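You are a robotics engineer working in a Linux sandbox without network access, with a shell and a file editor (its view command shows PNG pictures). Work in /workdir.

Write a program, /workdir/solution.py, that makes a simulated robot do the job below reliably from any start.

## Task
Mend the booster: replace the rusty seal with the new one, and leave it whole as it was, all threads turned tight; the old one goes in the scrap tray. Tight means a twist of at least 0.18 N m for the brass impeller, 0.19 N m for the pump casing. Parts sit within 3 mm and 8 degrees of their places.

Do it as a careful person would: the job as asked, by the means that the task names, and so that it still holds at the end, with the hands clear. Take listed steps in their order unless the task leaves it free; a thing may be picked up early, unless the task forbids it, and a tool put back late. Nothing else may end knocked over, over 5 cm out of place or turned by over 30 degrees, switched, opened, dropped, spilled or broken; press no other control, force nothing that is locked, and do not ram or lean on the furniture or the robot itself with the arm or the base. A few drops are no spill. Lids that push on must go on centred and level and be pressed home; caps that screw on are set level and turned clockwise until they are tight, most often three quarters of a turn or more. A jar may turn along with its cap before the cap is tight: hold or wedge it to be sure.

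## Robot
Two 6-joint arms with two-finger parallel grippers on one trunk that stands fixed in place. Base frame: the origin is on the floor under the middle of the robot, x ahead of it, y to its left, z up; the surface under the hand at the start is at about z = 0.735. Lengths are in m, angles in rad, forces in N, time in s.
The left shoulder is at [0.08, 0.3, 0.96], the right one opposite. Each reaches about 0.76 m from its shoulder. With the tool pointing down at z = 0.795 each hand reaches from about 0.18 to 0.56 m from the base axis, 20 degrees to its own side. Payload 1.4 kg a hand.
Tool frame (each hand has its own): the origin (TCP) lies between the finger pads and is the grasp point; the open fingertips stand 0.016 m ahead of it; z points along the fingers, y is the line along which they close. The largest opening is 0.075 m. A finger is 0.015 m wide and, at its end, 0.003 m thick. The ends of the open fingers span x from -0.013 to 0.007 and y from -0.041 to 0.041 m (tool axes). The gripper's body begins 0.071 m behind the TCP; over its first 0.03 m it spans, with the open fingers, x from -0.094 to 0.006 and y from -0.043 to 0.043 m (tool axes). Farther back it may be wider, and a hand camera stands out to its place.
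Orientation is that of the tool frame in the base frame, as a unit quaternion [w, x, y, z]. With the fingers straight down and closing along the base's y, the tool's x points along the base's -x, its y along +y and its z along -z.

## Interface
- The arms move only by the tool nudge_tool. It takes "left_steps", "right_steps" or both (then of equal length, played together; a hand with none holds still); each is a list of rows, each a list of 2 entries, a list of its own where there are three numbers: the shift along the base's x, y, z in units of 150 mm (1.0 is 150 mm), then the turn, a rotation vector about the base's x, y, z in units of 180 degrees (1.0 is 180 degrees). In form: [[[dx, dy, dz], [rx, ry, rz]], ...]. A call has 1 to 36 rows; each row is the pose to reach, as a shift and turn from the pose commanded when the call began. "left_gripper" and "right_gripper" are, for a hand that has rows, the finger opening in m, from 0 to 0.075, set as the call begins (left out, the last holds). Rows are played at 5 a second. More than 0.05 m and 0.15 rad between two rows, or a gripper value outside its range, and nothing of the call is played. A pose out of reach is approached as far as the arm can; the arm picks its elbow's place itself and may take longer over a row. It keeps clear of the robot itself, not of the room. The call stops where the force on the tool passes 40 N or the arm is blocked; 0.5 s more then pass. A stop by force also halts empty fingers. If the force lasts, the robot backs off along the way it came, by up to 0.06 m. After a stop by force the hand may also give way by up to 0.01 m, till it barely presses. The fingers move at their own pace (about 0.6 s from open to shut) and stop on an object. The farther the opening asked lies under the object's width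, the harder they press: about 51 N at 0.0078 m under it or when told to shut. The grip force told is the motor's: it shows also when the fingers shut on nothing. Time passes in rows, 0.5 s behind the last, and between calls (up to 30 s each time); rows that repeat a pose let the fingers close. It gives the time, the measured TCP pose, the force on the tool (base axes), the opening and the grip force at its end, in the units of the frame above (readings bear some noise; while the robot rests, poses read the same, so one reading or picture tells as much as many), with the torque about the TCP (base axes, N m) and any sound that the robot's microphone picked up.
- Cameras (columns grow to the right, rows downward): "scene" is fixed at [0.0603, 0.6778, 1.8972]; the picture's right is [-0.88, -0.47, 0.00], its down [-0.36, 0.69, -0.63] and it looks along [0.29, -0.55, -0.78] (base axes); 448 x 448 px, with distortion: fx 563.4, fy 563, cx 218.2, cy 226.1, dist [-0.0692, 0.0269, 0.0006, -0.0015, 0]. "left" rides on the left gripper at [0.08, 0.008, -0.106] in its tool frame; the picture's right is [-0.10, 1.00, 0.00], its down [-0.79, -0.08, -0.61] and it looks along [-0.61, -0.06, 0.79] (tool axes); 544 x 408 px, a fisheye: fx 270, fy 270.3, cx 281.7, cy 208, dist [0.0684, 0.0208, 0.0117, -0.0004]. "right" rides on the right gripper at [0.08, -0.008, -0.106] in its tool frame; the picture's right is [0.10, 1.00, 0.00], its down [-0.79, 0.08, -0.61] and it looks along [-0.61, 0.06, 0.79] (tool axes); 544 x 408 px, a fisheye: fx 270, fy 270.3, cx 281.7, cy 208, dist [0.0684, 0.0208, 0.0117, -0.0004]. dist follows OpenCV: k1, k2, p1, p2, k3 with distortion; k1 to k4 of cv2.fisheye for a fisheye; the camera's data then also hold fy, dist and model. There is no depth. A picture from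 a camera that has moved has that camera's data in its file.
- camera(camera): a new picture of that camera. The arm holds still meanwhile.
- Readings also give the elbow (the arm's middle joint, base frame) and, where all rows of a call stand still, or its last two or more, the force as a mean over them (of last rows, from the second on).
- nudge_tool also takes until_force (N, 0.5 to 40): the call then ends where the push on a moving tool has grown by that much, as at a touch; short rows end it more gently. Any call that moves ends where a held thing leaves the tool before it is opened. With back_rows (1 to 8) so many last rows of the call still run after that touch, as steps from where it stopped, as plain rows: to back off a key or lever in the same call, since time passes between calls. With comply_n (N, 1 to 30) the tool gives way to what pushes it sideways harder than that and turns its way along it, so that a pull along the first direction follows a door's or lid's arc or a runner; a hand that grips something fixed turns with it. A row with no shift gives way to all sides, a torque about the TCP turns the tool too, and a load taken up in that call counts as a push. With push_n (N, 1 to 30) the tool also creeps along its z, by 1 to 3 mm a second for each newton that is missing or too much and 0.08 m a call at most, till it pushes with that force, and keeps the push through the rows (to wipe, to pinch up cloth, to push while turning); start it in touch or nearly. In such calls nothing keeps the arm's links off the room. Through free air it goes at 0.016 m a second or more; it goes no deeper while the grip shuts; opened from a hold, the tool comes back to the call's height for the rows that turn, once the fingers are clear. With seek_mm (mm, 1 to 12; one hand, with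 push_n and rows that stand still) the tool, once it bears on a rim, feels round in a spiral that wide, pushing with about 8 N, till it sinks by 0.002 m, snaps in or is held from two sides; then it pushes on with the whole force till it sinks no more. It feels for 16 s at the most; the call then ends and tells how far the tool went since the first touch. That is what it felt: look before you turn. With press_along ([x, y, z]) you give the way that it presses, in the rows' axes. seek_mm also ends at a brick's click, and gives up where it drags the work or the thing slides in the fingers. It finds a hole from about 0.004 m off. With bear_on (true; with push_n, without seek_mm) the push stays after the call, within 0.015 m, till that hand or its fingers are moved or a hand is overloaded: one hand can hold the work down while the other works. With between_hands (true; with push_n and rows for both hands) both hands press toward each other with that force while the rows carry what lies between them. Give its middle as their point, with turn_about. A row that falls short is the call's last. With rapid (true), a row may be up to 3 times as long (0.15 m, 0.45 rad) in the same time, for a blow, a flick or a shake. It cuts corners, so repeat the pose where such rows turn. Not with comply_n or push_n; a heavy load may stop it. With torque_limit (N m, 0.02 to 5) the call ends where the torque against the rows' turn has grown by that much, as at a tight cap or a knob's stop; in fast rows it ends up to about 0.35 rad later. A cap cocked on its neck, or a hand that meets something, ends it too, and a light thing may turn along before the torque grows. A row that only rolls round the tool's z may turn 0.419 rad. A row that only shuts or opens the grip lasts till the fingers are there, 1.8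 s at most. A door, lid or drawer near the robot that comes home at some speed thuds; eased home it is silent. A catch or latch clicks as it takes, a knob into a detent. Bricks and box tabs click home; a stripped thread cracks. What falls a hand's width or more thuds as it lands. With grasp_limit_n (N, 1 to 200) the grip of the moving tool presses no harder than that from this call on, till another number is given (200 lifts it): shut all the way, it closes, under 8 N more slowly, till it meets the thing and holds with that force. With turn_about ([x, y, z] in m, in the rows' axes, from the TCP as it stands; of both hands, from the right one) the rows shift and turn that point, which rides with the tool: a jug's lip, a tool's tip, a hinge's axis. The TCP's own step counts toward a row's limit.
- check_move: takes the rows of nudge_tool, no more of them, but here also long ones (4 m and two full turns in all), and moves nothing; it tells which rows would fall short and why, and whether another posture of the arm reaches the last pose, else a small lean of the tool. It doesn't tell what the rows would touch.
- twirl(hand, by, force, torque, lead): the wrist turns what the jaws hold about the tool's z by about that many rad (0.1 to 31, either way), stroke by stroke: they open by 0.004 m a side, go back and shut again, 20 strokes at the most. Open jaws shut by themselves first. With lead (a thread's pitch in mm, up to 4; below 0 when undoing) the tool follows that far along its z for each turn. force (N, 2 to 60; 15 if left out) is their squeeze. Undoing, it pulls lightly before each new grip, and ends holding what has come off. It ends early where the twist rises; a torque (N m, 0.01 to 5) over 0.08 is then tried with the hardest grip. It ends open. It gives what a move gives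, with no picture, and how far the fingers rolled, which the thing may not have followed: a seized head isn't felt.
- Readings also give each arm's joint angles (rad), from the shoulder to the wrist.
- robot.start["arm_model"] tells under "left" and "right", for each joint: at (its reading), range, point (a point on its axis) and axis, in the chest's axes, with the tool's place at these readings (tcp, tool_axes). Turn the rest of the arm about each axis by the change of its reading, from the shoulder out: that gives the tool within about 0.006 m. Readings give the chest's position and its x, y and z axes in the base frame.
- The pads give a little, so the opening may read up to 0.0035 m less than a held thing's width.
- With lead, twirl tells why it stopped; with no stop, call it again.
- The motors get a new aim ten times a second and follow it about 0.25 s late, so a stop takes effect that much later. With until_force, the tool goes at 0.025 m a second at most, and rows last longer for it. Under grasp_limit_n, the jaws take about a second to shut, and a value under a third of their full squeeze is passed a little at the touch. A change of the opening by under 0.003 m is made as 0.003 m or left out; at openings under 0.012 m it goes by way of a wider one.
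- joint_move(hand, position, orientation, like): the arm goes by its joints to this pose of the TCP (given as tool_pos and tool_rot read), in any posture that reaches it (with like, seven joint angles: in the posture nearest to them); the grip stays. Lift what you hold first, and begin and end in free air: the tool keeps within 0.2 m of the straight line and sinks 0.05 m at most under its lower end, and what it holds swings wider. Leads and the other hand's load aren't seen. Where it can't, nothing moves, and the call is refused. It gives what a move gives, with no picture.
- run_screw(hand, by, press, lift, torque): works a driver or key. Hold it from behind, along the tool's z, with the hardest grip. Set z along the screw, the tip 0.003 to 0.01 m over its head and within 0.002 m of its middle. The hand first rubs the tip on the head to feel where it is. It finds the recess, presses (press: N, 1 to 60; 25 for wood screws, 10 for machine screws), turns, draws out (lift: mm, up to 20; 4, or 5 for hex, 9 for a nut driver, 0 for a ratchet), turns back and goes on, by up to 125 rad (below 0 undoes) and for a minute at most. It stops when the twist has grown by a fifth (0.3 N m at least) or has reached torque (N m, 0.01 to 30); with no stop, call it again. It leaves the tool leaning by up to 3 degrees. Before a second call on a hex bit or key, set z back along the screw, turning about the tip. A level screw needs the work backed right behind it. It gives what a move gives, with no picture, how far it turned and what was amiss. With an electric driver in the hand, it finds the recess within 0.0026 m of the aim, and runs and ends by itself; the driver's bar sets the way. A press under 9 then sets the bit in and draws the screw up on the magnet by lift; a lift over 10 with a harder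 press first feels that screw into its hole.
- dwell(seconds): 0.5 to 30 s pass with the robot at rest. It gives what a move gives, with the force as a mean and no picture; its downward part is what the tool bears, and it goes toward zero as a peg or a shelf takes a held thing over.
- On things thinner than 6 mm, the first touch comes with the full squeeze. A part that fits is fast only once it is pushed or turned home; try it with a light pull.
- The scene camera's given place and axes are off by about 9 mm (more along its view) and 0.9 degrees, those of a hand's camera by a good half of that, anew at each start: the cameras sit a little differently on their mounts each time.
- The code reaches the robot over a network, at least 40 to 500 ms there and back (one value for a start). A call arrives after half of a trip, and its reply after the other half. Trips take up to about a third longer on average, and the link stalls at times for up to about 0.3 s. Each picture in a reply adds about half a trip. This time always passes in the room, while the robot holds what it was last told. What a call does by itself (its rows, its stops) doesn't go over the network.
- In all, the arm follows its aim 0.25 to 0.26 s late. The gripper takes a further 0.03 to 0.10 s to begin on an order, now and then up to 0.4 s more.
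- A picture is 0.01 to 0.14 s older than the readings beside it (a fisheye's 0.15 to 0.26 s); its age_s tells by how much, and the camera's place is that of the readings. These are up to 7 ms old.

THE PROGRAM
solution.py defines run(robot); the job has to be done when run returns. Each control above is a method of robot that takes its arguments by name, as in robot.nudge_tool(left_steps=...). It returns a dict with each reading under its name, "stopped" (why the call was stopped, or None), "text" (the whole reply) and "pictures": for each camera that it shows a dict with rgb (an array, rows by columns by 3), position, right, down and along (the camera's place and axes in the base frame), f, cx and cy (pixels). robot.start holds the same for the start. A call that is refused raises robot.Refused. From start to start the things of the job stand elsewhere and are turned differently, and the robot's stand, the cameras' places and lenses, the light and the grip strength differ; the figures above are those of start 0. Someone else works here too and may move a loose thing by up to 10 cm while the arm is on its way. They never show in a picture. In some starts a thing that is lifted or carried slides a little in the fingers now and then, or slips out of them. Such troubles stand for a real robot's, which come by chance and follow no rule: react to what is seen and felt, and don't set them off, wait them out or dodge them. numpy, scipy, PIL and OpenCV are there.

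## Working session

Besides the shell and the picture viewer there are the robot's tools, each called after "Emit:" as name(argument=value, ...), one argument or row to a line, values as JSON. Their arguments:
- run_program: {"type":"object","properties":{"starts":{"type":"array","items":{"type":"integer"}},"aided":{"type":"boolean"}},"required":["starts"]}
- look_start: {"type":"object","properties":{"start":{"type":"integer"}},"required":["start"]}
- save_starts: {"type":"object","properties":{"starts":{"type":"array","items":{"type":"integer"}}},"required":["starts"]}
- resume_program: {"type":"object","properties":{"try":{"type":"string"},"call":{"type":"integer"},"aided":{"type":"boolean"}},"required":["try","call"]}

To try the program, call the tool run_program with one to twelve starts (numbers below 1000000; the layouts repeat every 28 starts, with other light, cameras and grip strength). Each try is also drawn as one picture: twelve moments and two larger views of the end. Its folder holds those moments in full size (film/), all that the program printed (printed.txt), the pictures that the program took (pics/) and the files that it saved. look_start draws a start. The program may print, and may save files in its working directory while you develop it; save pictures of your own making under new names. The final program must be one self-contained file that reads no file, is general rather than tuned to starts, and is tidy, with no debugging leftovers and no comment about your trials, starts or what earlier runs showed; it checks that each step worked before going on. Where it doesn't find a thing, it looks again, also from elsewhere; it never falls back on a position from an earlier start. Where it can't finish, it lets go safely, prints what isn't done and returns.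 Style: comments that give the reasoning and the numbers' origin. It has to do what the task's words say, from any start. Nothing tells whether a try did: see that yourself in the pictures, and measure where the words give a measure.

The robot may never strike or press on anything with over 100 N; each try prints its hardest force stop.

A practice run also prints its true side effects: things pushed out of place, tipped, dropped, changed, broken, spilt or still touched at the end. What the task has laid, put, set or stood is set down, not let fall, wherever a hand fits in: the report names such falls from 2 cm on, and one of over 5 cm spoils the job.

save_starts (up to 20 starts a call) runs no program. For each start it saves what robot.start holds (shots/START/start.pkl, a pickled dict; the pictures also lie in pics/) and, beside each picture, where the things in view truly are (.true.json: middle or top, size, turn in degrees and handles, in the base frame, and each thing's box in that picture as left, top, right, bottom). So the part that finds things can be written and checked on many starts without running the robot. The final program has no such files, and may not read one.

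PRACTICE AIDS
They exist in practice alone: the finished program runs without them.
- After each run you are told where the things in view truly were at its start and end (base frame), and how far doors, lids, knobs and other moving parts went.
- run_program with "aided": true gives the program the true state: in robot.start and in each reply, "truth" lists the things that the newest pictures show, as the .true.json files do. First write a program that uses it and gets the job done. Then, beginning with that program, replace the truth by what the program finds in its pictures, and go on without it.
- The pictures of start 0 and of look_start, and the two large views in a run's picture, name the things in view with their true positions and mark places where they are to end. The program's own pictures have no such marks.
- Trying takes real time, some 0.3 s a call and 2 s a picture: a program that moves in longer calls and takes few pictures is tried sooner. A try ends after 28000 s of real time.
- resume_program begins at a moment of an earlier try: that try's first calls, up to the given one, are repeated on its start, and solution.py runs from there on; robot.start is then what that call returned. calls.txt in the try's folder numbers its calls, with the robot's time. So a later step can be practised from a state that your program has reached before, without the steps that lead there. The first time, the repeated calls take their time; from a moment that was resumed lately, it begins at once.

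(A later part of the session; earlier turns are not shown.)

```bash
cd /workdir; sed -n 420,860p solution.py
```

```text
    return edges


def bench_guesses(picture, camera, motor, stack):
    """Poses of the camera in the pump's frame that best lay the board's outline on the border of the wood.

    `camera` is its pose by the readings, whose turn may be 7 degrees off; `motor` is the ray on which it sees
    the pump's blue motor. For each turn that is tried, that ray tells where the camera stands.
    """
    points, _, normals, _, _, group, _ = edge_pixels(picture, lambda points, _: apply(inv(camera), points),
                                                     bench_edges(camera[:3, 3], np.eye(4), stack))
    outline = group <= PLATE
    points, normals = points[outline], normals[outline] * np.where(group[outline] == BOARD, 1, -1)[:, None]
    turns = grid([0.12, 0.12, 0.12], 0.02)
    rotations = Rotation.from_rotvec(turns).as_matrix() @ camera[:3, :3]
    rays = rotations @ motor
    eyes = MOTOR_Z * UP + rays * (camera[2, 3] - MOTOR_Z) / rays[:, 2:]
    pixels = picture.project(np.einsum("kji,knj->kni", rotations, points - eyes[:, None]))
    wood = np.clip(cv2.GaussianBlur(picture.tones[..., 1], (0, 0), 2), -0.5, 0)
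    score = ((picture.sample(pixels - 5 * normals, wood) - picture.sample(pixels + 5 * normals, wood))
             * picture.shows(pixels)).sum(1)
    return [pose(eyes[k], rotations[k]) for k in best_apart(score, turns, 0.05, 4)]


def grid(reach, step):
    """Shifts that fill a box of half sizes `reach`."""
    axes = [np.arange(-round(half / step), round(half / step) + 1) * step for half in reach]
    return np.stack(np.meshgrid(*axes), -1).reshape(-1, 3)


def best_apart(score, places, distance, count):
    """The best scores' indices, with no two places nearer than the distance."""
    score, best = np.array(score, float), []
    while len(best) < count and np.isfinite(score).any():
        best.append(score.argmax())
        score[np.linalg.norm(places - places[best[-1]], axis=1) < distance] = -np.inf
    return best


def casing_edges(eye):
    edges = Edges()
    add_rim(edges, eye, 0.0412, 0, LOW, BRIGHT, 1, OUTLINE)
    add_sides(edges, eye, 0.0412, 0.004, 0.038, BRIGHT, 1)
    add_rim(edges, eye, 0.0404, 0.0474, HIGH, BRIGHT, 1, OUTLINE, [(0.025, 0.05, 0.072), (0.034, 0.05, 0.059)])
    add_rim(edges, eye, 0.012, 0.0715, TOP, WARM, 1, HOLE)
    add_rim(edges, eye, 0.015, 0.0715, TOP, WARM, -1, HOLE)
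    corners = 0.0235 * heading(np.arange(7) * np.pi / 3) + 0.071 * UP
    for start, end in zip(corners, corners[1:]):
        out = unit((start + end) * [1, 1, 0])
        if ((eye - start) @ out < 0) == (eye[2] > 0.071) and clear_of(start[None], eye, [(0, 0, 0.041, 0, 0.047)])[0]:
            edges.line(start, end, 10, out + UP, BRIGHT, 1, DETAIL)
        elif eye[2] > 0.071:
            edges.line(start, end, 10, out, COLOUR, 1, DETAIL)
    return edges


def diffuser_edges(eye):
    edges = Edges()
    add_rim(edges, eye, 0.0305, 0, LOW, COLOUR, 1, OUTLINE)
    add_sides(edges, eye, 0.0305, 0.002, 0.038, COLOUR, 1)
    add_rim(edges, eye, 0.0305, 0.0393, HIGH, COLOUR, 1, OUTLINE, [(0.017, 0.039, 0.049)])
    add_rim(edges, eye, 0.012, 0.0478, TOP, BRIGHT, 1, HOLE)
    add_rim(edges, eye, 0.0275, 0, UNDER, BRIGHT, 1, HOLE)
    if unit(eye - 0.048 * UP)[2] > GRAZING:
        add_rim(edges, eye, 0.0305, 0.0387, NEAR, COLOUR, 1, DETAIL, weight=0.3)
    else:
        add_rim(edges, eye, 0.016, 0.048, HIGH, COLOUR, 1, OUTLINE, [(0.03, 0, 0.039)])
    return edges


def impeller_edges(eye):
    edges = Edges()
    add_rim(edges, eye, 0.026, 0, LOW if eye[2] > 0 else ALL, WARM, -1, OUTLINE, weight=2)
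    add_rim(edges, eye, 0.00445, 0.0139, TOP, BRIGHT, 1, HOLE)
    add_rim(edges, eye, 0.0088, 0.0139, TOP, BRIGHT, -1, DETAIL, weight=0.5)
    add_rim(edges, eye, 0.00445, 0, UNDER, BRIGHT, 1, HOLE)
    return edges


def new_seal_edges(eye):
    edges = Edges()
    add_rim(edges, eye, 0.013, 0, LOW, COLOUR, 1, OUTLINE)
    add_sides(edges, eye, 0.0128, 0, 0.02, COLOUR, 1)
    add_rim(edges, eye, 0.0128, 0.02, HIGH, COLOUR, 1, OUTLINE)
    # The blue bellows between its two flanges show from the side.
    if abs(unit(eye)[2]) < 0.58:
        add_rim(edges, eye, 0.0128, 0.015, NEAR, WARM, -1, DETAIL, weight=0.5)
        add_rim(edges, eye, 0.0128, 0.005, NEAR, WARM, 1, DETAIL, weight=0.5)
    if not 0 < eye[2] < 0.02:
        add_rim(edges, eye, 0.0128, np.clip(eye[2], 0, 0.02), NEAR, COLOUR, 1, DETAIL)
    add_rim(edges, eye, 0.0067, 0.02, TOP, BRIGHT, 1, HOLE)
    add_rim(edges, eye, 0.0067, 0, UNDER, BRIGHT, 1, HOLE)
    return edges


def rusty_seal_edges(eye):
    edges = Edges()
    add_rim(edges, eye, 0.0127, 0, LOW, COLOUR, 1, OUTLINE)
    add_sides(edges, eye, 0.0129, 0.002, 0.02, COLOUR, 1)
    add_rim(edges, eye, 0.0129, 0.0197, HIGH, COLOUR, 1, OUTLINE)
    add_rim(edges, eye, 0.0063, 0.0197, TOP, WARM, 1, HOLE)
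    add_rim(edges, eye, 0.0063, 0, UNDER, COLOUR, 1, HOLE)
    return edges


# ---------------------------------------------------------------- finding things by their colours

# Bounds on brightness, warmth and redness, each less that of the wood in the same light, and how soft they are.
DARK = (-9, -9, -9), (-0.65, 0.15, 0.1)
GREY = (-0.55, -0.62, -0.24), (9, -0.2, 0.0)
STEEL = (-1.6, -0.62, -0.24), (9, -0.12, 0.02)
COOL = (-9, -9, -9), (9, -0.3, 0.0)
BRASS = (-9, 0.33, -0.1), (9, 9, 0.48)
BLUISH = (-9, -9, -9), (-0.3, -0.62, 0.0)
DARKER = (-9, -9, -9), (-0.4, 0.3, 0.2)
MOTOR = (-9, -9, -9), (-0.3, -0.85, -0.33)
RUST = (-9, -0.1, 0.11), (-0.45, 0.5, 0.42)
RED = (-9, -0.1, 0.42), (9, 9, 9)
SOFTNESS = np.array([0.25, 0.15, 0.07])
MOTOR_PROBES = [(0.04, 0.772, NEAR, MOTOR, 1), (0.04, 0.805, NEAR, MOTOR, 1), (0.038, MOTOR_Z, SIDES, MOTOR, 1),
                (0.055, 0.754, NEAR, MOTOR, -1), (0.042, 0.84, NEAR, MOTOR, -1), (0.052, MOTOR_Z, SIDES, MOTOR, -1)]
TRAY_PROBES = [(0.02, 0.012, ALL, RED, 1), (0.04, 0.015, ALL, RED, 2), (0.072, 0.015, ALL, RED, -1)]
PROBE_ANGLES = {NEAR: np.linspace(-0.9, 0.9, 5), LOW: np.linspace(-0.9, 0.9, 5), SIDES: np.array([-1.45, 1.45])}


def colour_scores(picture, frames, probes):
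    """How well a round thing's colours fit at each of its poses in the camera's frame: 1 at best.

    A probe is (radius, height, arc, colour, weight); a negative weight says that the colour has ended there.
    DARKER is meant against the probe before it.
    """
    turn, shift = frames[:, :3, :3], frames[:, :3, 3]
    eye = -np.einsum("kji,kj->ki", turn, shift)
    score, total = np.zeros((2, len(frames)))
    tones = None
    for radius, z, arc, colour, weight in probes:
        rise = unit(eye - z * UP)[:, 2]
        facing = np.arctan2(eye[:, 1], eye[:, 0]) + np.pi * (arc == LOW) * (rise < 0)
        # An end face counts as far as it is turned to the eye.
        weight = weight * np.clip({TOP: rise, UNDER: -rise}.get(arc, 1) / 0.8, 0, 1)
        points = radius * heading(facing[:, None] + PROBE_ANGLES.get(arc, np.arange(8) * np.pi / 4)) + z * UP
        pixels = picture.project(np.einsum("kij,knj->kni", turn, points) + shift[:, None])
        tones = picture.sample(pixels, picture.tones) - (tones if colour is DARKER else 0)
        low, high = colour
        match = np.clip((np.minimum(tones - low, high - tones) / SOFTNESS).min(-1) + 0.5, 0, 1)
        seen = picture.shows(pixels)
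        score += weight * (match * seen).sum(1) / np.maximum(seen.sum(1), 0.7 * seen.shape[1])
        total += np.maximum(weight, 0)
    return score / total


def edge_scores(picture, frames, edges):
    """The share of a thing's edges that has a fitting contrast across it, for each of its poses."""
    points, tangents, across, channel, sign = (column[::2] for column in edges.arrays()[:5])
    pixels, ahead, beside = (picture.project(np.einsum("kij,nj->kni", frames[:, :3, :3], points + 2e-4 * way)
                                             + frames[:, None, :3, 3]) for way in (0, tangents, across))
    normals = unit(ahead - pixels)[..., ::-1] * [1, -1]
    normals *= 2 * np.sign(((beside - pixels) * normals).sum(-1))[..., None]
    rise = contrast(picture.sample(pixels + normals) - picture.sample(pixels - normals), channel, sign)
    return (np.clip(rise / 25, -0.3, 1) * picture.shows(pixels)).mean(1)


def shifted(frame, shifts):
    """Copies of a pose, moved along the outer frame's axes."""
    frames = np.tile(frame, (len(shifts), 1, 1))
    frames[:, :3, 3] += shifts
    return frames


def find_motor(picture, frame, places):
    """At which of these places in a frame the pump's blue motor stands, if at any."""
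    scores = colour_scores(picture, frame @ shifted(np.eye(4), places), MOTOR_PROBES)
    return places[scores >= 0.95 * scores.max()].mean(0) if scores.max() > 0.4 else None


class Part:
    """A loose part: its looks, how it is held, how it sits in the pump, and where it is.

    `profile` lists the corners (radius, height) of its hull. `seat` is the height of its underside in the pump, and
    `ledges` are those at which it can catch on the way there.
    """

    def __init__(self, name, edges, probes, profile, width, opening, squeeze, grip_height, seat, ledges=(),
                 turns=0, lead=0.0, reversible=False):
        self.name, self.edges, self.probes = name, edges, probes
        self.radius, self.height = np.max(profile, 0)
        self.hull = np.vstack([radius * heading(np.arange(16) * np.pi / 8) + z * UP for radius, z in profile])
        self.middle, self.reversible = UP * self.height / 2, reversible
        self.width, self.opening, self.squeeze, self.grip_height = width, opening, squeeze, grip_height
        self.seat, self.ledges, self.thread, self.lead = seat, ledges, 2 * np.pi * turns, lead / (2 * np.pi)
        # Its pose while it lies loose and has been seen; on the pump, the angle by which it is unscrewed.
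        self.frame, self.on_pump, self.undone, self.handled = None, True, 0.0, False
        # How well it fitted when it was last seen in the hand, and how often the hand has missed it since.
        self.quality, self.misses = np.inf, 0

    def level(self):
        """The height of its underside on the pump."""
        return self.seat + self.lead * np.clip(self.undone, 0, self.thread)

    def bottom(self, frame):
        return apply(frame, self.hull)[:, 2].min()

    def reverse(self, frame):
        return frame @ about(self.middle, [np.pi, 0, 0])

    def hold(self, tool, frame):
        """Its pose in the tool's frame, once the pads have squared it up and, unless they hold its wall, centred it."""
        hold = inv(tool) @ frame
        hold = self.reverse(hold) if self.reversible and hold[2, 2] > 0 else hold
        rotation = rot([0, np.arctan2(hold[0, 2], hold[2, 2]), 0])
        middle = apply(hold, self.middle)
        return pose(middle * [1, abs(middle[1]) > 0.03, 1] - rotation @ self.middle, rotation)

    def lies_alike(self, one, other):
        along = one[:3, 2] @ other[:3, 2]
        return (np.linalg.norm(apply(one, self.middle) - apply(other, self.middle)) < 0.012
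                and (abs(along) if self.reversible else along) > 0.95)

    def resting(self, place, rotation):
        """Its pose when it rests, turned so, on a level surface with its middle over `place`."""
        return pose(place - (rotation @ self.middle) * [1, 1, 0] - self.bottom(pose(rotation=rotation)) * UP, rotation)

    def fit(self, picture, frame, spread, reaches=(4, 3, 2, 2)):
        fit = Fit(picture, frame, self.edges, spread, reaches, self.middle)
        fit.colour = colour_scores(picture, fit.frame[None], self.probes)[0]
        fit.quality = fit.share() + 0.4 * fit.colour
        fit.sound = fit.share() > 0.3 and fit.colour > 0.35 and fit.quality > 0.58
        return fit

    def find(self, picture, frames, spread, penalty=0.0):
        """The best fit that grows out of these poses in the camera's frame, or None if the part isn't there.

        The colours tell roughly where it may be; around each such place the edges pick the poses worth a fit.
        """
        penalty = np.broadcast_to(penalty, len(frames))
        colours = colour_scores(picture, frames, self.probes)
        middles = frames[:, :3, 3] + frames[:, :3, :3] @ self.middle
        best, most = None, 0.0
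        for seed in best_apart(np.where(colours > 0.3, colours, -np.inf), middles, 0.025, 3):
            near = np.flatnonzero((np.linalg.norm(middles - middles[seed], axis=1) < 0.025)
                                  & (colours > 0.6 * colours[seed]))
            near = near[np.argsort(-colours[near])[:2500]]
            scores = edge_scores(picture, frames[near], self.edges(inv(frames[seed])[:3, 3]))
            for k in near[best_apart(scores + 0.3 * colours[near] - penalty[near], middles[near], 0.0025, 5)]:
                fit = self.fit(picture, frames[k], spread)
                if fit.sound and fit.quality - penalty[k] > most:
                    best, most = fit, fit.quality - penalty[k]
        return best

    def fits_turned(self, picture, frames, shifts):
        """Fits from poses in the world that differ in their turn, each at the best of these shifts."""
        starts = []
        for frame in frames:
            tries = picture.frame @ shifted(frame, shifts)
            colours = colour_scores(picture, tries, self.probes)
            near = np.argsort(-colours)[:60]
            scores = colours[near] + edge_scores(picture, tries[near], self.edges(inv(tries[near[0]])[:3, 3]))
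            starts.append((scores.max(), tries[near[scores.argmax()]]))
        # Poses 30 degrees apart leave the outline up to a quarter of the radius off.
        reach = np.clip(0.25 * self.radius * picture.focal[0] / np.linalg.norm(starts[0][1][:3, 3]), 4, 10)
        return [self.fit(picture, start, [0.004] * 3 + [0.2] * 3, np.geomspace(reach, 2, 7))
                for _, start in sorted(starts, key=lambda start: -start[0])[:24]]


def make_parts():
    casing = Part("casing", casing_edges,
                  [(0.04, 0.008, NEAR, DARK, 1), (0.04, 0.03, NEAR, DARK, 1), (0.036, 0.05, ALL, DARK, 1),
                   (0.019, 0.071, ALL, DARK, 1), (0.0135, 0.0715, TOP, DARK, -0.7), (0.046, 0.025, SIDES, DARK, -1),
                   (0.045, -0.002, LOW, DARK, -0.5)],
                  [(0.041, 0), (0.041, 0.048), (0.0235, 0.072)], width=0.0395, opening=MAX_OPEN, squeeze=200,
                  grip_height=0.068, seat=0.840, ledges=(0.879,), turns=2, lead=0.003)
    diffuser = Part("diffuser", diffuser_edges,
                    [(0.0305, 0.006, NEAR, GREY, 0.5), (0.0305, 0.025, NEAR, GREY, 1), (0.026, 0.04, ALL, GREY, 1.5),
                     (0.036, 0.02, SIDES, GREY, -0.7), (0.034, -0.002, LOW, GREY, -0.7)],
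                    [(0.0305, 0), (0.0305, 0.04), (0.016, 0.048)], width=0.0602, opening=MAX_OPEN, squeeze=30,
                    grip_height=0.033, seat=0.839, ledges=(0.871, 0.847))
    impeller = Part("impeller", impeller_edges,
                    [(0.023, 0.002, NEAR, BRASS, 1), (0.016, 0.006, ALL, BRASS, 1), (0.022, 0.003, SIDES, BRASS, 1),
                     (0.03, 0, LOW, BRASS, -1), (0.031, 0.002, SIDES, BRASS, -0.5)],
                    [(0.026, 0), (0.025, 0.012), (0.009, 0.014)], width=0.0502, opening=0.07, squeeze=200,
                    grip_height=0.008, seat=0.859, ledges=(0.870,), turns=3, lead=0.00125)
    rusty = Part("rusty seal", rusty_seal_edges,
                 [(0.0127, 0.003, NEAR, RUST, 1), (0.013, 0.016, NEAR, RUST, 1), (0.0105, 0.02, ALL, RUST, 1),
                  (0.016, 0.008, SIDES, RUST, -0.5), (0.0155, -0.001, LOW, RUST, -0.5)],
                 [(0.013, 0), (0.013, 0.02)], width=0.0248, opening=0.04, squeeze=30, grip_height=0.018, seat=0.839,
                 reversible=True)
    new = Part("new seal", new_seal_edges,
               [(0.012, 0.009, NEAR, COOL, 0.3), (0.018, 0.009, SIDES, COOL, -0.1)]
               + [probe for z, end in ((0.02, TOP), (0, UNDER)) for probe in
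                  ((0.01, z, end, BLUISH, -0.7), (0.01, z, end, RUST, -1), (0.01, z, end, STEEL, 0.7),
                   (0.003, z, end, DARKER, 1))],
               [(0.013, 0), (0.013, 0.02)], width=0.0248, opening=0.044, squeeze=30, grip_height=0.0175, seat=0.839,
               ledges=(0.870, 0.858), reversible=True)
    return casing, diffuser, impeller, rusty, new


# ---------------------------------------------------------------- one arm

# The middle of the pads' ends in the tool's frame, and how much lower the tilted hand's fingertips reach.
PADS, TIPS = np.array([-0.002, 0, 0.007]), 0.0135


class Trouble(Exception):
    """A step has gone wrong."""


def gap(target, frame):
    """Shift and turn, in the outer frame's axes, that take a pose to the target."""
    return np.r_[target[:3, 3] - frame[:3, 3], rotvec(target[:3, :3] @ frame[:3, :3].T)]


def moved(frame, change):
    return pose(frame[:3, 3] + change[:3], rot(change[3:]) @ frame[:3, :3])


def raised(frame, height):
    return pose(frame[:3, 3] + height * UP, frame[:3, :3])


def grasp_pose(point, yaw, tilt):
    """The tool's pose that has its pads at a point, the fingers pointing down and, by `tilt`, along `yaw`."""
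    rotation = rot(UP * yaw) @ rot([0, -tilt, 0]) @ np.diag([-1.0, 1, -1])
    return pose(np.asarray(point) - rotation @ PADS, rotation)


def tilt_of(hold):
    """The hand's tilt at which a part stands upright, from the part's pose in the tool's frame."""
    return np.arctan2(-hold[0, 2], -hold[2, 2])


class Kinematics:
    """The arm's six joints, as robot.start describes them."""

    def __init__(self, model, chest):
        self.real = real = [k for k, axis in enumerate(model["axis"]) if np.any(axis)]
        self.home, self.limits = np.array(model["at"])[real], np.array(model["range"])[real]
        self.points, self.axes = np.array(model["point"])[real] + chest, unit(np.array(model["axis"])[real])
        self.tool = pose(np.array(model["tcp"]) + chest,
                         Rotation.from_matrix(np.array(model["tool_axes"]).T).as_matrix())

    def forward(self, angles):
        """The tool's pose and its Jacobian."""
        frame, axes, points = np.eye(4), [], []
        for point, axis, angle in zip(self.points, self.axes, angles - self.home):
            axes.append(frame[:3, :3] @ axis)
            points.append(apply(frame, point))
            frame = frame @ about(point, axis * angle)
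        frame = frame @ self.tool
        return frame, np.vstack([np.cross(axes, frame[:3, 3] - points).T, np.transpose(axes)])

    def inverse(self, target, angles, offsets=np.zeros(6)):
        """The joint angles nearest to `angles` that reach the target, and by how much they miss it."""
        for _ in range(40):
            frame, jacobian = self.forward(angles)
            miss = gap(target, frame)
            if np.linalg.norm(miss) < 2e-5:
                break
            step = np.linalg.solve(jacobian.T @ jacobian + 5e-5 * np.eye(6), jacobian.T @ miss)
            angles = np.clip(angles + step * min(1, 0.4 / np.abs(step).max()), *(self.limits.T + offsets))
        return angles, np.linalg.norm(miss)


class Arm:
    """Moves a hand to true poses in the world's frame.

    The readings come from the motors, whose zeros are off by degrees. Every picture that shows the board gives
    the tool's true pose; from these come the joints' offsets, and the newest one corrects what they leave over.
    """

    def __init__(self, robot, name):
        self.robot, self.name, self.side = robot, name, 1 if name == "left" else -1
        self.kinematics = Kinematics(robot.start["arm_model"][name], np.array(robot.start["chest position"]))
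        self.take(robot.start)
        self.command = self.read
        self.mount, self.wood = nominal_mount(self.side), np.zeros(3)
        self.offsets, self.shift, self.rest = np.zeros(6), np.zeros(3), np.zeros(6)
        self.fixes = []
        # What the hand holds, that part's pose in the tool's frame, and its width between the pads.
        self.part, self.hold, self.span = None, np.eye(4), 0.0

    def take(self, reply):
        self.reply = reply
        w, *xyz = reply[self.name + "_tool_rot"]
        self.read = pose(reply[self.name + "_tool_pos"], Rotation.from_quat([*xyz, w]).as_matrix())
        # The joints' readings are rounded; the tool's pose gives them more finely.
        rounded = np.array(reply[self.name + "_joint angles"])[self.kinematics.real]
        self.angles = self.kinematics.inverse(self.read, rounded)[0]
        self.twist, self.width = reply[self.name + "_ft_torque"][2], reply[self.name + "_width"]

    def true_pose(self, angles):
        frame = self.kinematics.forward(angles + self.offsets)[0]
        return moved(frame, self.rest + np.r_[self.shift, 0, 0, 0])

    @property
    def tool(self):
        """Where the tool truly is."""
        return self.true_pose(self.angles)

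    @property
    def aim(self):
        """Where it would truly be if it followed its command exactly."""
        return self.true_pose(self.kinematics.inverse(self.command, self.angles)[0])

    @property
    def load(self):
        """Where the held part truly is."""
        return self.tool @ self.hold

    @property
    def shoulder(self):
        return self.kinematics.points[0] + self.shift

    def resting(self, place, yaw, tilt):
        """The held part's pose when it is set down on a place, the hand having this heading and tilt."""
        pitch = tilt_of(self.hold) - tilt
        return self.part.resting(place, rot(UP * yaw) @ rot([0, pitch * (abs(pitch) > 0.1), 0]))

    def radial(self, point):
        """The heading from the shoulder to a point."""
        way = point[:2] - self.shoulder[:2]
        return np.arctan2(way[1], way[0])

    def angles_for(self, target, near):
        angles, miss = self.kinematics.inverse(moved(target, -self.rest - np.r_[self.shift, 0, 0, 0]),
                                               near + self.offsets, self.offsets)
        return angles - self.offsets, miss

    def reaches(self, *targets):
        """Whether the arm gets to all these poses with 3 degrees to spare in every joint.

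        Its elbow is straight at 0.24 rad; near there the joints' friction reads as a great force.
        """
        angles = np.r_[self.radial(targets[0][:3, 3]), 0.8, 1.4, 0.6, np.pi / 2, 0]
        for target in targets:
            angles, miss = self.angles_for(target, angles)
            if miss > 5e-4 or np.abs(angles[:, None] - self.kinematics.limits).min() < 0.05 or angles[2] < 0.65:
                return False
            # By check_move, the robot keeps the fingers and the camera this far from its stand and its shoulder;
            # a centimetre is added for the corrections to a command.
            tool = self.kinematics.forward(angles)[0]
            x, y, z = apply(tool, nominal_mount(self.side)[:3, 3])
```

```bash
cd /workdir; sed -n 860,1260p solution.py
```

```text
            x, y, z = apply(tool, nominal_mount(self.side)[:3, 3])
            if (tool[0, 3] < 0.225 or np.hypot(max(x - 0.14, 0), max(z - 0.825, 0)) < 0.06
                    or np.hypot(x - 0.06, abs(y) - 0.3) < 0.095):
                return False
        return True

    def learn(self, tool, doubt):
        """Take in a true pose of the tool, known to within `doubt`; None is for an arm that is under strain."""
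        if doubt is not None:
            # The joints' offsets explain a pose to about 1.2 mm and 0.3 degrees.
            self.fixes = [fix for fix in self.fixes[-30:] if np.abs(fix[0] - self.angles).max() > 0.04]
            self.fixes += [(self.angles, tool, 1 / np.hypot(doubt, np.repeat([0.0012, 0.005], 3)))]
            # The offsets of the big joints are under a degree, those of the wrist up to five.
            prior = np.diag(1 / np.array([0.015, 0.015, 0.015, 0.05, 0.05, 0.05, 1, 1, 0.01])**2)
            for _ in range(3):
                information, pull = prior.copy(), -prior @ np.r_[self.offsets, 0, 0, self.shift[2]]
                for angles, seen, weight in self.fixes:
                    frame, jacobian = self.kinematics.forward(angles + self.offsets)
                    slopes = np.hstack([jacobian, np.eye(6)[:, :3]]) * weight[:, None]
                    information += slopes.T @ slopes
                    pull += slopes.T @ ((gap(seen, frame) - np.r_[self.shift, 0, 0, 0]) * weight)
                step = np.linalg.solve(information, pull)
                self.offsets, self.shift = self.offsets + step[:6], self.shift + step[6:]
        self.rest = np.zeros(6)
        self.rest = gap(tool, self.tool)

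    def picture(self):
        picture = Picture(self.robot.camera(camera=self.name)["pictures"][self.name])
        picture.tones -= self.wood
        hide_gripper(picture, self.mount, self.width)
        return picture

    def play(self, poses, grip=None, **options):
        """Play true poses as rows; tells why the call was stopped, if it was."""
        angles, commands = self.angles, []
        for target in poses:
            angles = self.angles_for(target, angles)[0]
            commands.append(self.kinematics.forward(angles)[0])
        return self.send(commands, grip, **options)

    def send(self, commands, grip=None, **options):
        rows, last = [], self.command
        for command in commands:
            change = gap(command, last)
            count = max(1, int(np.ceil(max(np.linalg.norm(change[:3]) / 0.045, np.linalg.norm(change[3:]) / 0.14))))
            rows += [moved(last, change * k / count) for k in range(1, count + 1)]
            last = command
        for first in range(0, len(rows), 36):
            batch = rows[first:first + 36]
            changes = [gap(row, self.command) for row in batch]
            call = {self.name + "_steps": [[(c[:3] / 0.15).tolist(), (c[3:] / np.pi).tolist()] for c in changes]}
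            if grip is not None:
                call[self.name + "_gripper"] = float(np.clip(grip, 0, MAX_OPEN))
            try:
                self.take(self.robot.nudge_tool(**call, **options))
            except self.robot.Refused as refusal:
                raise Trouble(f"the robot refuses a move: {refusal}") from refusal
            stop = self.reply["stopped"] or next((key for key in self.reply if "out of reach" in key), None)
            self.command = self.read if stop else batch[-1]
            if self.part and (self.width < self.span - 0.008 or "left the tool" in (stop or "")):
                part, self.part, self.hold = self.part, None, np.eye(4)
                part.on_pump = False
                raise Trouble(f"the {part.name} slips out of the fingers")
            if stop:
                return stop
        return None

    def go(self, *targets, step=0.025, grip=None):
        """Move in straight lines through free air."""
        rows = [self.aim]
        for target in targets:
            start = rows[-1]
            change = gap(target, start)
            count = max(1, int(np.ceil(max(np.linalg.norm(change[:3]) / step, np.linalg.norm(change[3:]) / 0.1))))
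            rows += [moved(start, change * k / count) for k in range(1, count + 1)]
        stop = self.play(rows[1:] + rows[-1:], grip)
        if stop:
            raise Trouble(f"the {self.name} arm was stopped on its way: {stop}")

    def shut(self, squeeze, width, slack):
        """Grip; tells whether something of this width, or up to `slack` wider, is between the pads."""
        self.send([self.command] * 7, 0, grasp_limit_n=squeeze)
        self.span = width
        return -0.003 < self.width - width < slack

    def relax(self):
        """Take the strain out of the arm, so that it doesn't spring away when the fingers open."""
        self.send([self.read] * 2)

    def let_go(self, width):
        self.part, self.hold = None, np.eye(4)
        self.send([self.command] * 3, width)

    def steer(self, change):
        """The command's pose after a change of the held part's pose, or of the empty tool's."""
        return moved(self.aim @ self.hold, change) @ inv(self.hold)

    def settle(self, target, tolerance):
        """Bring the held part, or the empty tool, to a pose in free air.

        Friction lets the joints rest up to 4 mm short of their aim; a fading wiggle shakes that out.
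        """
        for _ in range(3):
            miss = gap(target, self.load)
            if np.linalg.norm(miss[:2]) < tolerance and abs(miss[2]) < 0.0025:
                break
            wiggle = np.r_[0.6 * np.cross(UP, heading(self.radial(target[:3, 3]))) + UP, 0, 0, 0]
            self.play([self.steer(miss + 0.001 * size * wiggle) for size in (5, 5, -4, -4, 3, 3, -2, -2, 1, 1, 0, 0)])

    def lower(self, target, step, tolerance=np.inf, guided=False):
        """Bring the held part, or the empty tool, straight down to a pose; False if it comes to bear before.

        Each step makes up for the sideways miss that the readings show, and waits if that is over `tolerance`.
        The arm is a spring of 1 N a millimetre, so it bears lightly once it trails 3 mm more than it did in free air.
        High above the target, where no touch is due, friction is given more room.
        """
        lags, waits = [], 0
        gain = np.zeros(6) if guided else np.array([0.8, 0.8, 0, 0.4, 0.4, 0.4])
        for _ in range(60):
            height, miss = self.load[2, 3], gap(target, self.load)
            if miss[2] > -0.001:
                return True
            bearing = max(lags + [0.003]) + 0.003 if miss[2] > -0.0065 else max(lags + [0.005]) + 0.005
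            if height - (self.aim @ self.hold)[2, 3] > bearing:
                return False
            waits = waits + 1 if np.linalg.norm(miss[:2]) > tolerance else 0
            drop = 0 if 0 < waits < 4 else min(step, max(-miss[2], 0.002))
            if self.play([self.steer(gain * miss - np.r_[0, 0, drop, 0, 0, 0])] * 2):
                return False
            if drop and height - self.load[2, 3] > 0.6 * drop:
                lags.append(self.load[2, 3] - (self.aim @ self.hold)[2, 3])
        return False


# ---------------------------------------------------------------- the job

# What else stands on the board, as (x, y, radius, top): a stud, and the handles at its ends.
FIXTURES = [(-0.07, 0.172, 0.006, 0.753)] + [(x, y, 0.02, 0.78) for x in (-0.04, 0, 0.04) for y in (-0.42, 0.42)]
TRAY_HALF, TRAY_Z, TRAY_TOP = np.array([0.045, 0.055]), 0.751, 0.771
TRAY_WALL = np.vstack([np.linspace(start, end, 8) for start, end, _ in rectangle_sides(TRAY_HALF - 0.002)])
# Tilts of the hand, best first, that show a held part's side and what lies under it; and those for a toppled part.
TILTS = np.radians([27, 22, 32, 36, 16])
ALL_TILTS = np.radians([-39, -30, -20, -10, 0, 10, 20, 27, 35, 43, 47, 50])
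# Turns that point a part's axis all ways, about 30 degrees apart.
ATTITUDES = [rot(UP * 2 * np.pi * k / count) @ rot([0, ring * np.pi / 6, 0])
             for ring, count in enumerate((1, 6, 10, 12, 10, 6, 1)) for k in range(count)]
UPRIGHT, OVERTURNED = ATTITUDES[0], ATTITUDES[-1]
RESTING_TURNS = [UPRIGHT, *ATTITUDES[17:29:2], OVERTURNED]
# Where to try next, in millimetres ahead of and beside the hand, when a part catches on its way down. The
# pictures tell the distance from the camera least well.
TAPS = [(0, 0), (0, 0), (1, 0), (-1, 0), (0, 0.9), (0, -0.9), (2, 0), (-2, 0), (1.2, 1.2), (-1.2, -1.2), (1.2, -1.2),
        (-1.2, 1.2), (0, 0), (0, 2), (0, -2), (3, 0), (-3, 0)]
# The thickness of the casing's wall, as the fingers read it.
WALL = 0.004
# The job asks for 0.19 N m. The reading holds up to 0.15 of friction; the loose pump turns along at 1.4.
TIGHT = 0.45
# Balls (x, y, z, radius) in the tool's frame that cover a shut finger; and the gripper's body, its camera, its neck,
# and the wrist's motor on each of the sides to which it can swing.
FINGER_BALLS = np.array([[-0.002, 0.002, 0.010, 0.007], [0, 0.003, -0.014, 0.008], [-0.022, 0.002, -0.012, 0.007],
                         [0, 0.008, -0.044, 0.011], [-0.038, 0.004, -0.044, 0.011]])
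BODY_BALLS = np.array([[x, y, -0.082, 0.02] for x in (-0.08, -0.045, -0.01) for y in (-0.04, 0.04)]
                      + [[0.08, 0, -0.106, 0.03], [0.04, 0, -0.11, 0.025]]
                      + [[-0.044, 0, -0.13, 0.035], [-0.044, 0, -0.18, 0.04]]
                      + [[x, y, -0.19, 0.045] for x, y in ((-0.11, 0), (-0.044, -0.066), (-0.044, 0.066))])


def clearance(tool, opening, cylinders):
    """The gap between the hand and things that stand on the board, given as (x, y, radius, top)."""
    finger, cylinders = FINGER_BALLS + [0, opening / 2, 0, 0], np.array(cylinders)
    spheres = np.vstack([finger, finger * [1, -1, 1, 1], BODY_BALLS])
    centres = apply(tool, spheres[:, :3])[:, None]
    aside = np.linalg.norm(centres[..., :2] - cylinders[:, :2], axis=-1) - cylinders[:, 2]
    above = centres[..., 2] - cylinders[:, 3]
    gaps = np.hypot(np.maximum(aside, 0), np.maximum(above, 0)).min(1)
    # The leaflet's foot is 2 cm or more beyond the board, and it leans back from there.
    to_leaflet = BOARD_HALF[0] + 0.02 + 0.3 * (centres[:, 0, 2] - TABLE_Z) - centres[:, 0, 0]
    return (np.minimum(gaps, to_leaflet) - spheres[:, 3]).min()


def stays_off_board(tool):
    return (apply(tool, BODY_BALLS[:, :3])[:, 2] - BODY_BALLS[:, 3]).min() > BOARD_Z + 0.009


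def hide_cylinders(picture, cylinders):
    ring = heading(np.arange(12) * np.pi / 6)
    for x, y, radius, top in cylinders:
        picture.hide(apply(picture.frame, np.vstack([radius * ring + [x, y, z] for z in (BOARD_Z, top)])), 2)


def stands(frame):
    return lean(frame) < 0.01


def off_line(points, start, ends):
    """How far points lie from the straight ways between a start and its ends, seen from above."""
    points, way = points[..., :2] - start[:2], ends[..., :2] - start[:2]
    share = np.clip((points * way).sum(-1) / ((way**2).sum(-1) + 1e-9), 0, 1)
    return np.linalg.norm(points - share[..., None] * way, axis=-1)


class Job:
    def __init__(self, robot):
        self.robot = robot
        self.arms = self.left, self.right = Arm(robot, "left"), Arm(robot, "right")
        self.parts = self.casing, self.diffuser, self.impeller, self.rusty, self.new = make_parts()
        self.new.on_pump = False
        self.pump, self.tray, self.avoided = np.eye(4), None, []
        self.active = self.worker = self.tilt = self.window = None
        self.chance = np.random.default_rng(0)

    # ------------------------------------------------------------ what stands where

    def stack(self):
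        return [(part.radius, part.seat, part.seat + part.height + part.thread * part.lead)
                for part in self.parts if part.on_pump]

    def on_axis(self, z):
        return apply(self.pump, z * UP)

    def pump_cylinders(self):
        """The pump as (x, y, radius, top): its body, outlet, shaft and plate, and the parts on it."""
        pump = [(0, 0, 0.046, COLLAR_Z), (0.06, 0, 0.016, 0.842), (0, 0, 0.007, SHAFT_Z)]
        pump += [(x, y, 0.039, 0.758) for x in (-0.03, 0.03) for y in (-0.034, 0.034)]
        pump += [(0, 0, radius, top) for radius, _, top in self.stack()]
        return [(*apply(self.pump, [x, y, 0])[:2], *size) for x, y, *size in pump]

    def within_pump(self, point):
        return point[2] < COLLAR_Z - 0.003 and np.linalg.norm(point[:2] - self.pump[:2, 3]) < 0.049

    def loose_cylinders(self, but=None):
        cylinders = []
        for part in self.parts:
            if part is not but and part.frame is not None:
                hull, middle = apply(part.frame, part.hull), apply(part.frame, part.middle)
                cylinders.append((*middle[:2], np.linalg.norm((hull - middle)[:, :2], axis=1).max(), hull[:, 2].max()))
        return cylinders

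    def tray_cylinders(self):
        if self.tray is None:
            return []
        return [(*self.tray[:2], TRAY_HALF[0], TRAY_Z)] + [(x, y, 0.003, TRAY_TOP) for x, y, _ in self.tray + TRAY_WALL]

    def obstacles(self, but=None):
        return FIXTURES + self.pump_cylinders() + self.loose_cylinders(but) + self.tray_cylinders()

    def on_ground(self, places):
        """These places at the height of what is there: the table, the board, the pump's plate or the tray."""
        floors = [(np.eye(4), BOARD_HALF, BOARD_Z), (self.pump, PLATE_HALF, PLATE_Z)]
        floors += [] if self.tray is None else [(pose(self.tray), TRAY_HALF, TRAY_Z)]
        places = places * [1, 1, 0] + TABLE_Z * UP
        for frame, half, z in floors:
            places[..., 2] = np.where((np.abs(apply(inv(frame), places)[..., :2]) < half).all(-1), z, places[..., 2])
        return places

    def top(self):
        return max(top for *_, top in self.obstacles())

    def travel_height(self, arm, turning=False):
        """The height of the pads at which the hand and its load, even while it is turned over, pass everything."""
        below = apply(arm.tool, PADS) - (apply(arm.load, arm.part.hull) if arm.part else apply(arm.tool, [PADS]))
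        hang = (np.linalg.norm(below, axis=1) if turning else below[:, 2]).max()
        return self.top() + max(hang + 0.012, 0.035)

    # ------------------------------------------------------------ looking

    def get_bearings(self, arm):
        """Find the bench from scratch, from a place where the hand is over everything."""
        mounts = [fit_mount(Picture(self.robot.start["pictures"][arm.name]), arm.side)]
        for x, y, tilt in ((0.31, 0.2, 0.2), (0.36, 0.1, 0.3), (0.26, 0.26, 0.1)):
            view = grasp_pose([x, y * arm.side, 0.99], -0.35 * arm.side, tilt)
            arm.go(raised(arm.aim, view[2, 3] - arm.aim[2, 3]), view)
            picture = Picture(self.robot.camera(camera=arm.name)["pictures"][arm.name])
            mounts.append(fit_mount(picture, arm.side))
            arm.mount = inv(max(mounts, key=lambda fit: fit.merit).frame)
            hide_gripper(picture, arm.mount, arm.width)
            arm.wood = picture.wood_tone()
            picture.tones -= arm.wood
            camera = arm.tool @ arm.mount
            place = find_motor(picture, inv(camera), np.array([0.42, 0, 0]) + grid([0.24, 0.28, 0], 0.005))
            if place is None:
                continue
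            camera = pose(-place) @ camera
            guesses = bench_guesses(picture, camera, unit(apply(inv(camera), MOTOR_Z * UP)), self.stack())
            fit = max((Fit(picture, inv(guess), partial(bench_edges, board=np.eye(4), stack=self.stack()),
                           [0.015] * 3 + [0.03] * 3, [14, 10, 7, 5, 3, 2, 2], guess[:3, 3]) for guess in guesses),
                      key=lambda fit: fit.merit)
            if fit.share(BOARD) > 0.6 and fit.share(PLATE) > 0.6:
                picture.frame = fit.frame
                arm.learn(inv(fit.frame) @ inv(arm.mount), fit.doubt)
                return picture
        raise Trouble(f"the {arm.name} hand's camera doesn't find the pump")

    def fit_bench(self, arm, picture, over):
        """Fit the board and the pump. It stands loose, so from `over` it its place is measured too."""
        board, rest, arm.rest = inv(self.pump), arm.rest, np.zeros(6)
        camera, arm.rest = board @ arm.tool @ arm.mount, rest
        fit_from = partial(Fit, picture, inv(camera), partial(bench_edges, board=board, stack=self.stack()),
                           pivot=camera[:3, 3])
        spread = np.r_[[0.002] * 3, [0.01] * 3, [0.001, 0.001, 0.008] * int(over)]
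        fit = fit_from(spread, [7, 5, 3, 2, 2])
        # In a posture that is new to it, the arm's readings may be several degrees off.
        for enough, turns in ((0.75, np.zeros((1, 3))), (0.6, grid([0.07, 0.07, 0], 0.07))):
            if fit.share() < enough:
                wider = max((fit_from(3 * spread, [16, 12, 8, 5, 3, 2, 2], start=[0, 0, 0, *camera[:3, :3] @ turn])
                             for turn in turns), key=Fit.share)
                fit = wider if wider.share() > fit.share() + 0.1 else fit
        return fit

    def look(self, arm, strained=False, weigh_load=True):
        """Take a picture, and learn from it where the hand, its load and the pump truly are."""
        picture = arm.picture()
        if arm.part:
            if weigh_load:
                self.see_load(arm, picture)
            picture.hide(apply(inv(arm.mount) @ arm.hold, arm.part.hull), 3)
        over = np.linalg.norm((arm.tool - self.pump)[:2, 3]) < 0.05
        fit = self.fit_bench(arm, picture, over)
        missing = fit.count(PLATE) > 20 and fit.share(PLATE, SCREWS, FLANGE) < 0.3
        if over and not missing and (np.linalg.norm(fit.x[6:8]) > 0.0015 or abs(fit.x[8]) > 0.01):
            self.pump = self.pump @ inv(flat_pose(*fit.x[6:]))
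        if fit.share() > 0.45 or fit.share(BOARD) > 0.7:
            arm.learn(self.pump @ inv(fit.frame) @ inv(arm.mount), None if strained or missing else fit.doubt[:6])
        picture.frame = inv(arm.tool @ arm.mount)
        if missing and fit.share(BOARD) > 0.6 and self.see_pump(picture):
            self.choose_worker()
            raise Trouble("the pump doesn't stay in its place")
        if missing and over:
            raise Trouble("the pump isn't where it was")
        return picture

    def see_pump(self, picture):
        """Look all over the board for the pump; tells whether it is seen in a new place."""
        place = find_motor(picture, picture.frame, grid([*BOARD_HALF, 0], 0.005))
        if place is None:
            return False
        fit = max((Fit(picture, picture.frame @ flat_pose(*place[:2], yaw_of(self.pump) + turn),
                       partial(bench_edges, board=None, stack=self.stack()), [0.008, 0.008, 0.001, 0.002, 0.002, 0.1],
                       [12, 8, 5, 3, 2, 2], BOARD_Z * UP) for turn in np.arange(-4, 5) * 0.17), key=Fit.share)
        seen = inv(picture.frame) @ fit.frame
        if fit.share() > 0.55:
            self.pump = flat_pose(*apply(seen, BOARD_Z * UP)[:2], yaw_of(seen))
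        return fit.share() > 0.55

    def see_load(self, arm, picture):
        """Measure how the part lies in the hand: it can slide between the pads, and swing about them."""
        part = arm.part
        # A picture tells little about a flat part's tilt.
        spread = [0.003, 0.0007, 0.003, 0.01, 0.02 * (part.height / part.radius)**2, 0.02]
        before = inv(arm.mount) @ arm.hold
        fit = part.fit(picture, before, spread)
        if not fit.sound or fit.quality < part.quality - 0.12:
            swings, slides = np.arange(-6, 7) * 0.12, grid([0.015, 0, 0.018], 0.0015)
            frames = np.concatenate([before @ shifted(about(UP * part.grip_height, [0, swing, 0]), slides)
                                     for swing in swings])
            other = part.find(picture, frames, spread, 0.3 * np.repeat(np.abs(swings), len(slides)))
            if other and (not fit.sound or other.share() > fit.share() + 0.08):
                fit = other
        if fit.sound:
            part.quality = fit.quality
            arm.hold = arm.mount @ fit.frame

    def see_hexagon(self, picture, frame):
        """The upright casing's pose turned so that two flats of its hexagon face along y."""
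        spread = [0.001] * 3 + [0.005, 0.005, 0.1]
        fits = [self.casing.fit(picture, picture.frame @ frame @ flat_pose(0, 0, yaw), spread)
                for yaw in np.arange(8) * np.pi / 24]
        fit = max(fits, key=lambda fit: fit.share(DETAIL))
        return flat_pose(*frame[:2, 3], yaw_of(inv(picture.frame) @ fit.frame), frame[2, 3])

    def fit_on_axis(self, picture, part):
        """The part's fit if it is on the pump's axis, at its seat or above."""
        frames = picture.frame @ self.pump @ shifted(pose((part.seat + 0.015) * UP), grid([0.001, 0.001, 0.017], 0.001))
        return part.find(picture, frames, [0.0004, 0.0004, 0.003, 0.02, 0.02, 0.01])

    def fit_about(self, picture, part, frame):
        """The part's fit if it lies about so."""
        spread = [0.003, 0.003, 0.0015, 0.006, 0.006, 0.01] if slant(frame) < 0.01 else [0.003] * 3 + [0.15, 0.15, 0.01]
        return part.find(picture, picture.frame @ shifted(frame, grid([0.009, 0.009, 0], 0.001)), spread)

    def fit_fallen(self, picture, part, place, rise):
        """The part's fit, turned any way, if it rests about on `place` or up to `rise` higher or lower."""
        shifts = grid([0.5 * part.radius, 0.5 * part.radius, 0], part.radius / 8)
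        eye = inv(picture.frame)[:3, 3]
        ray = (eye - place) / (eye - place)[2]
        shifts = np.vstack([shifts + lift * ray for lift in grid([0, 0, rise], 0.008)[:, 2]])
        fits = part.fits_turned(picture, [part.resting(place, turn) for turn in ATTITUDES], shifts)
        return max((fit for fit in fits if fit.sound and abs(part.bottom(inv(picture.frame) @ fit.frame) - place[2])
                    < rise + 0.005), key=lambda fit: fit.quality, default=None)

    def likely_places(self, picture, part, places, count, turns=RESTING_TURNS):
        frames = [picture.frame @ shifted(part.resting(0 * UP, turn), places) for turn in turns]
        scores = np.max([colour_scores(picture, each, part.probes) for each in frames], 0)
        return [places[k] for k in best_apart(scores, places, 0.01 + 0.8 * part.radius, count) if scores[k] > 0.3]

    def sightings(self, picture, part):
        """Poses in which a loose part seems to lie, with their fits and their odds.

        Most often a part stands on the board or sits on the pump's axis. One that has been handled may lie any way.
        """
        found = []
        if part.handled:
```

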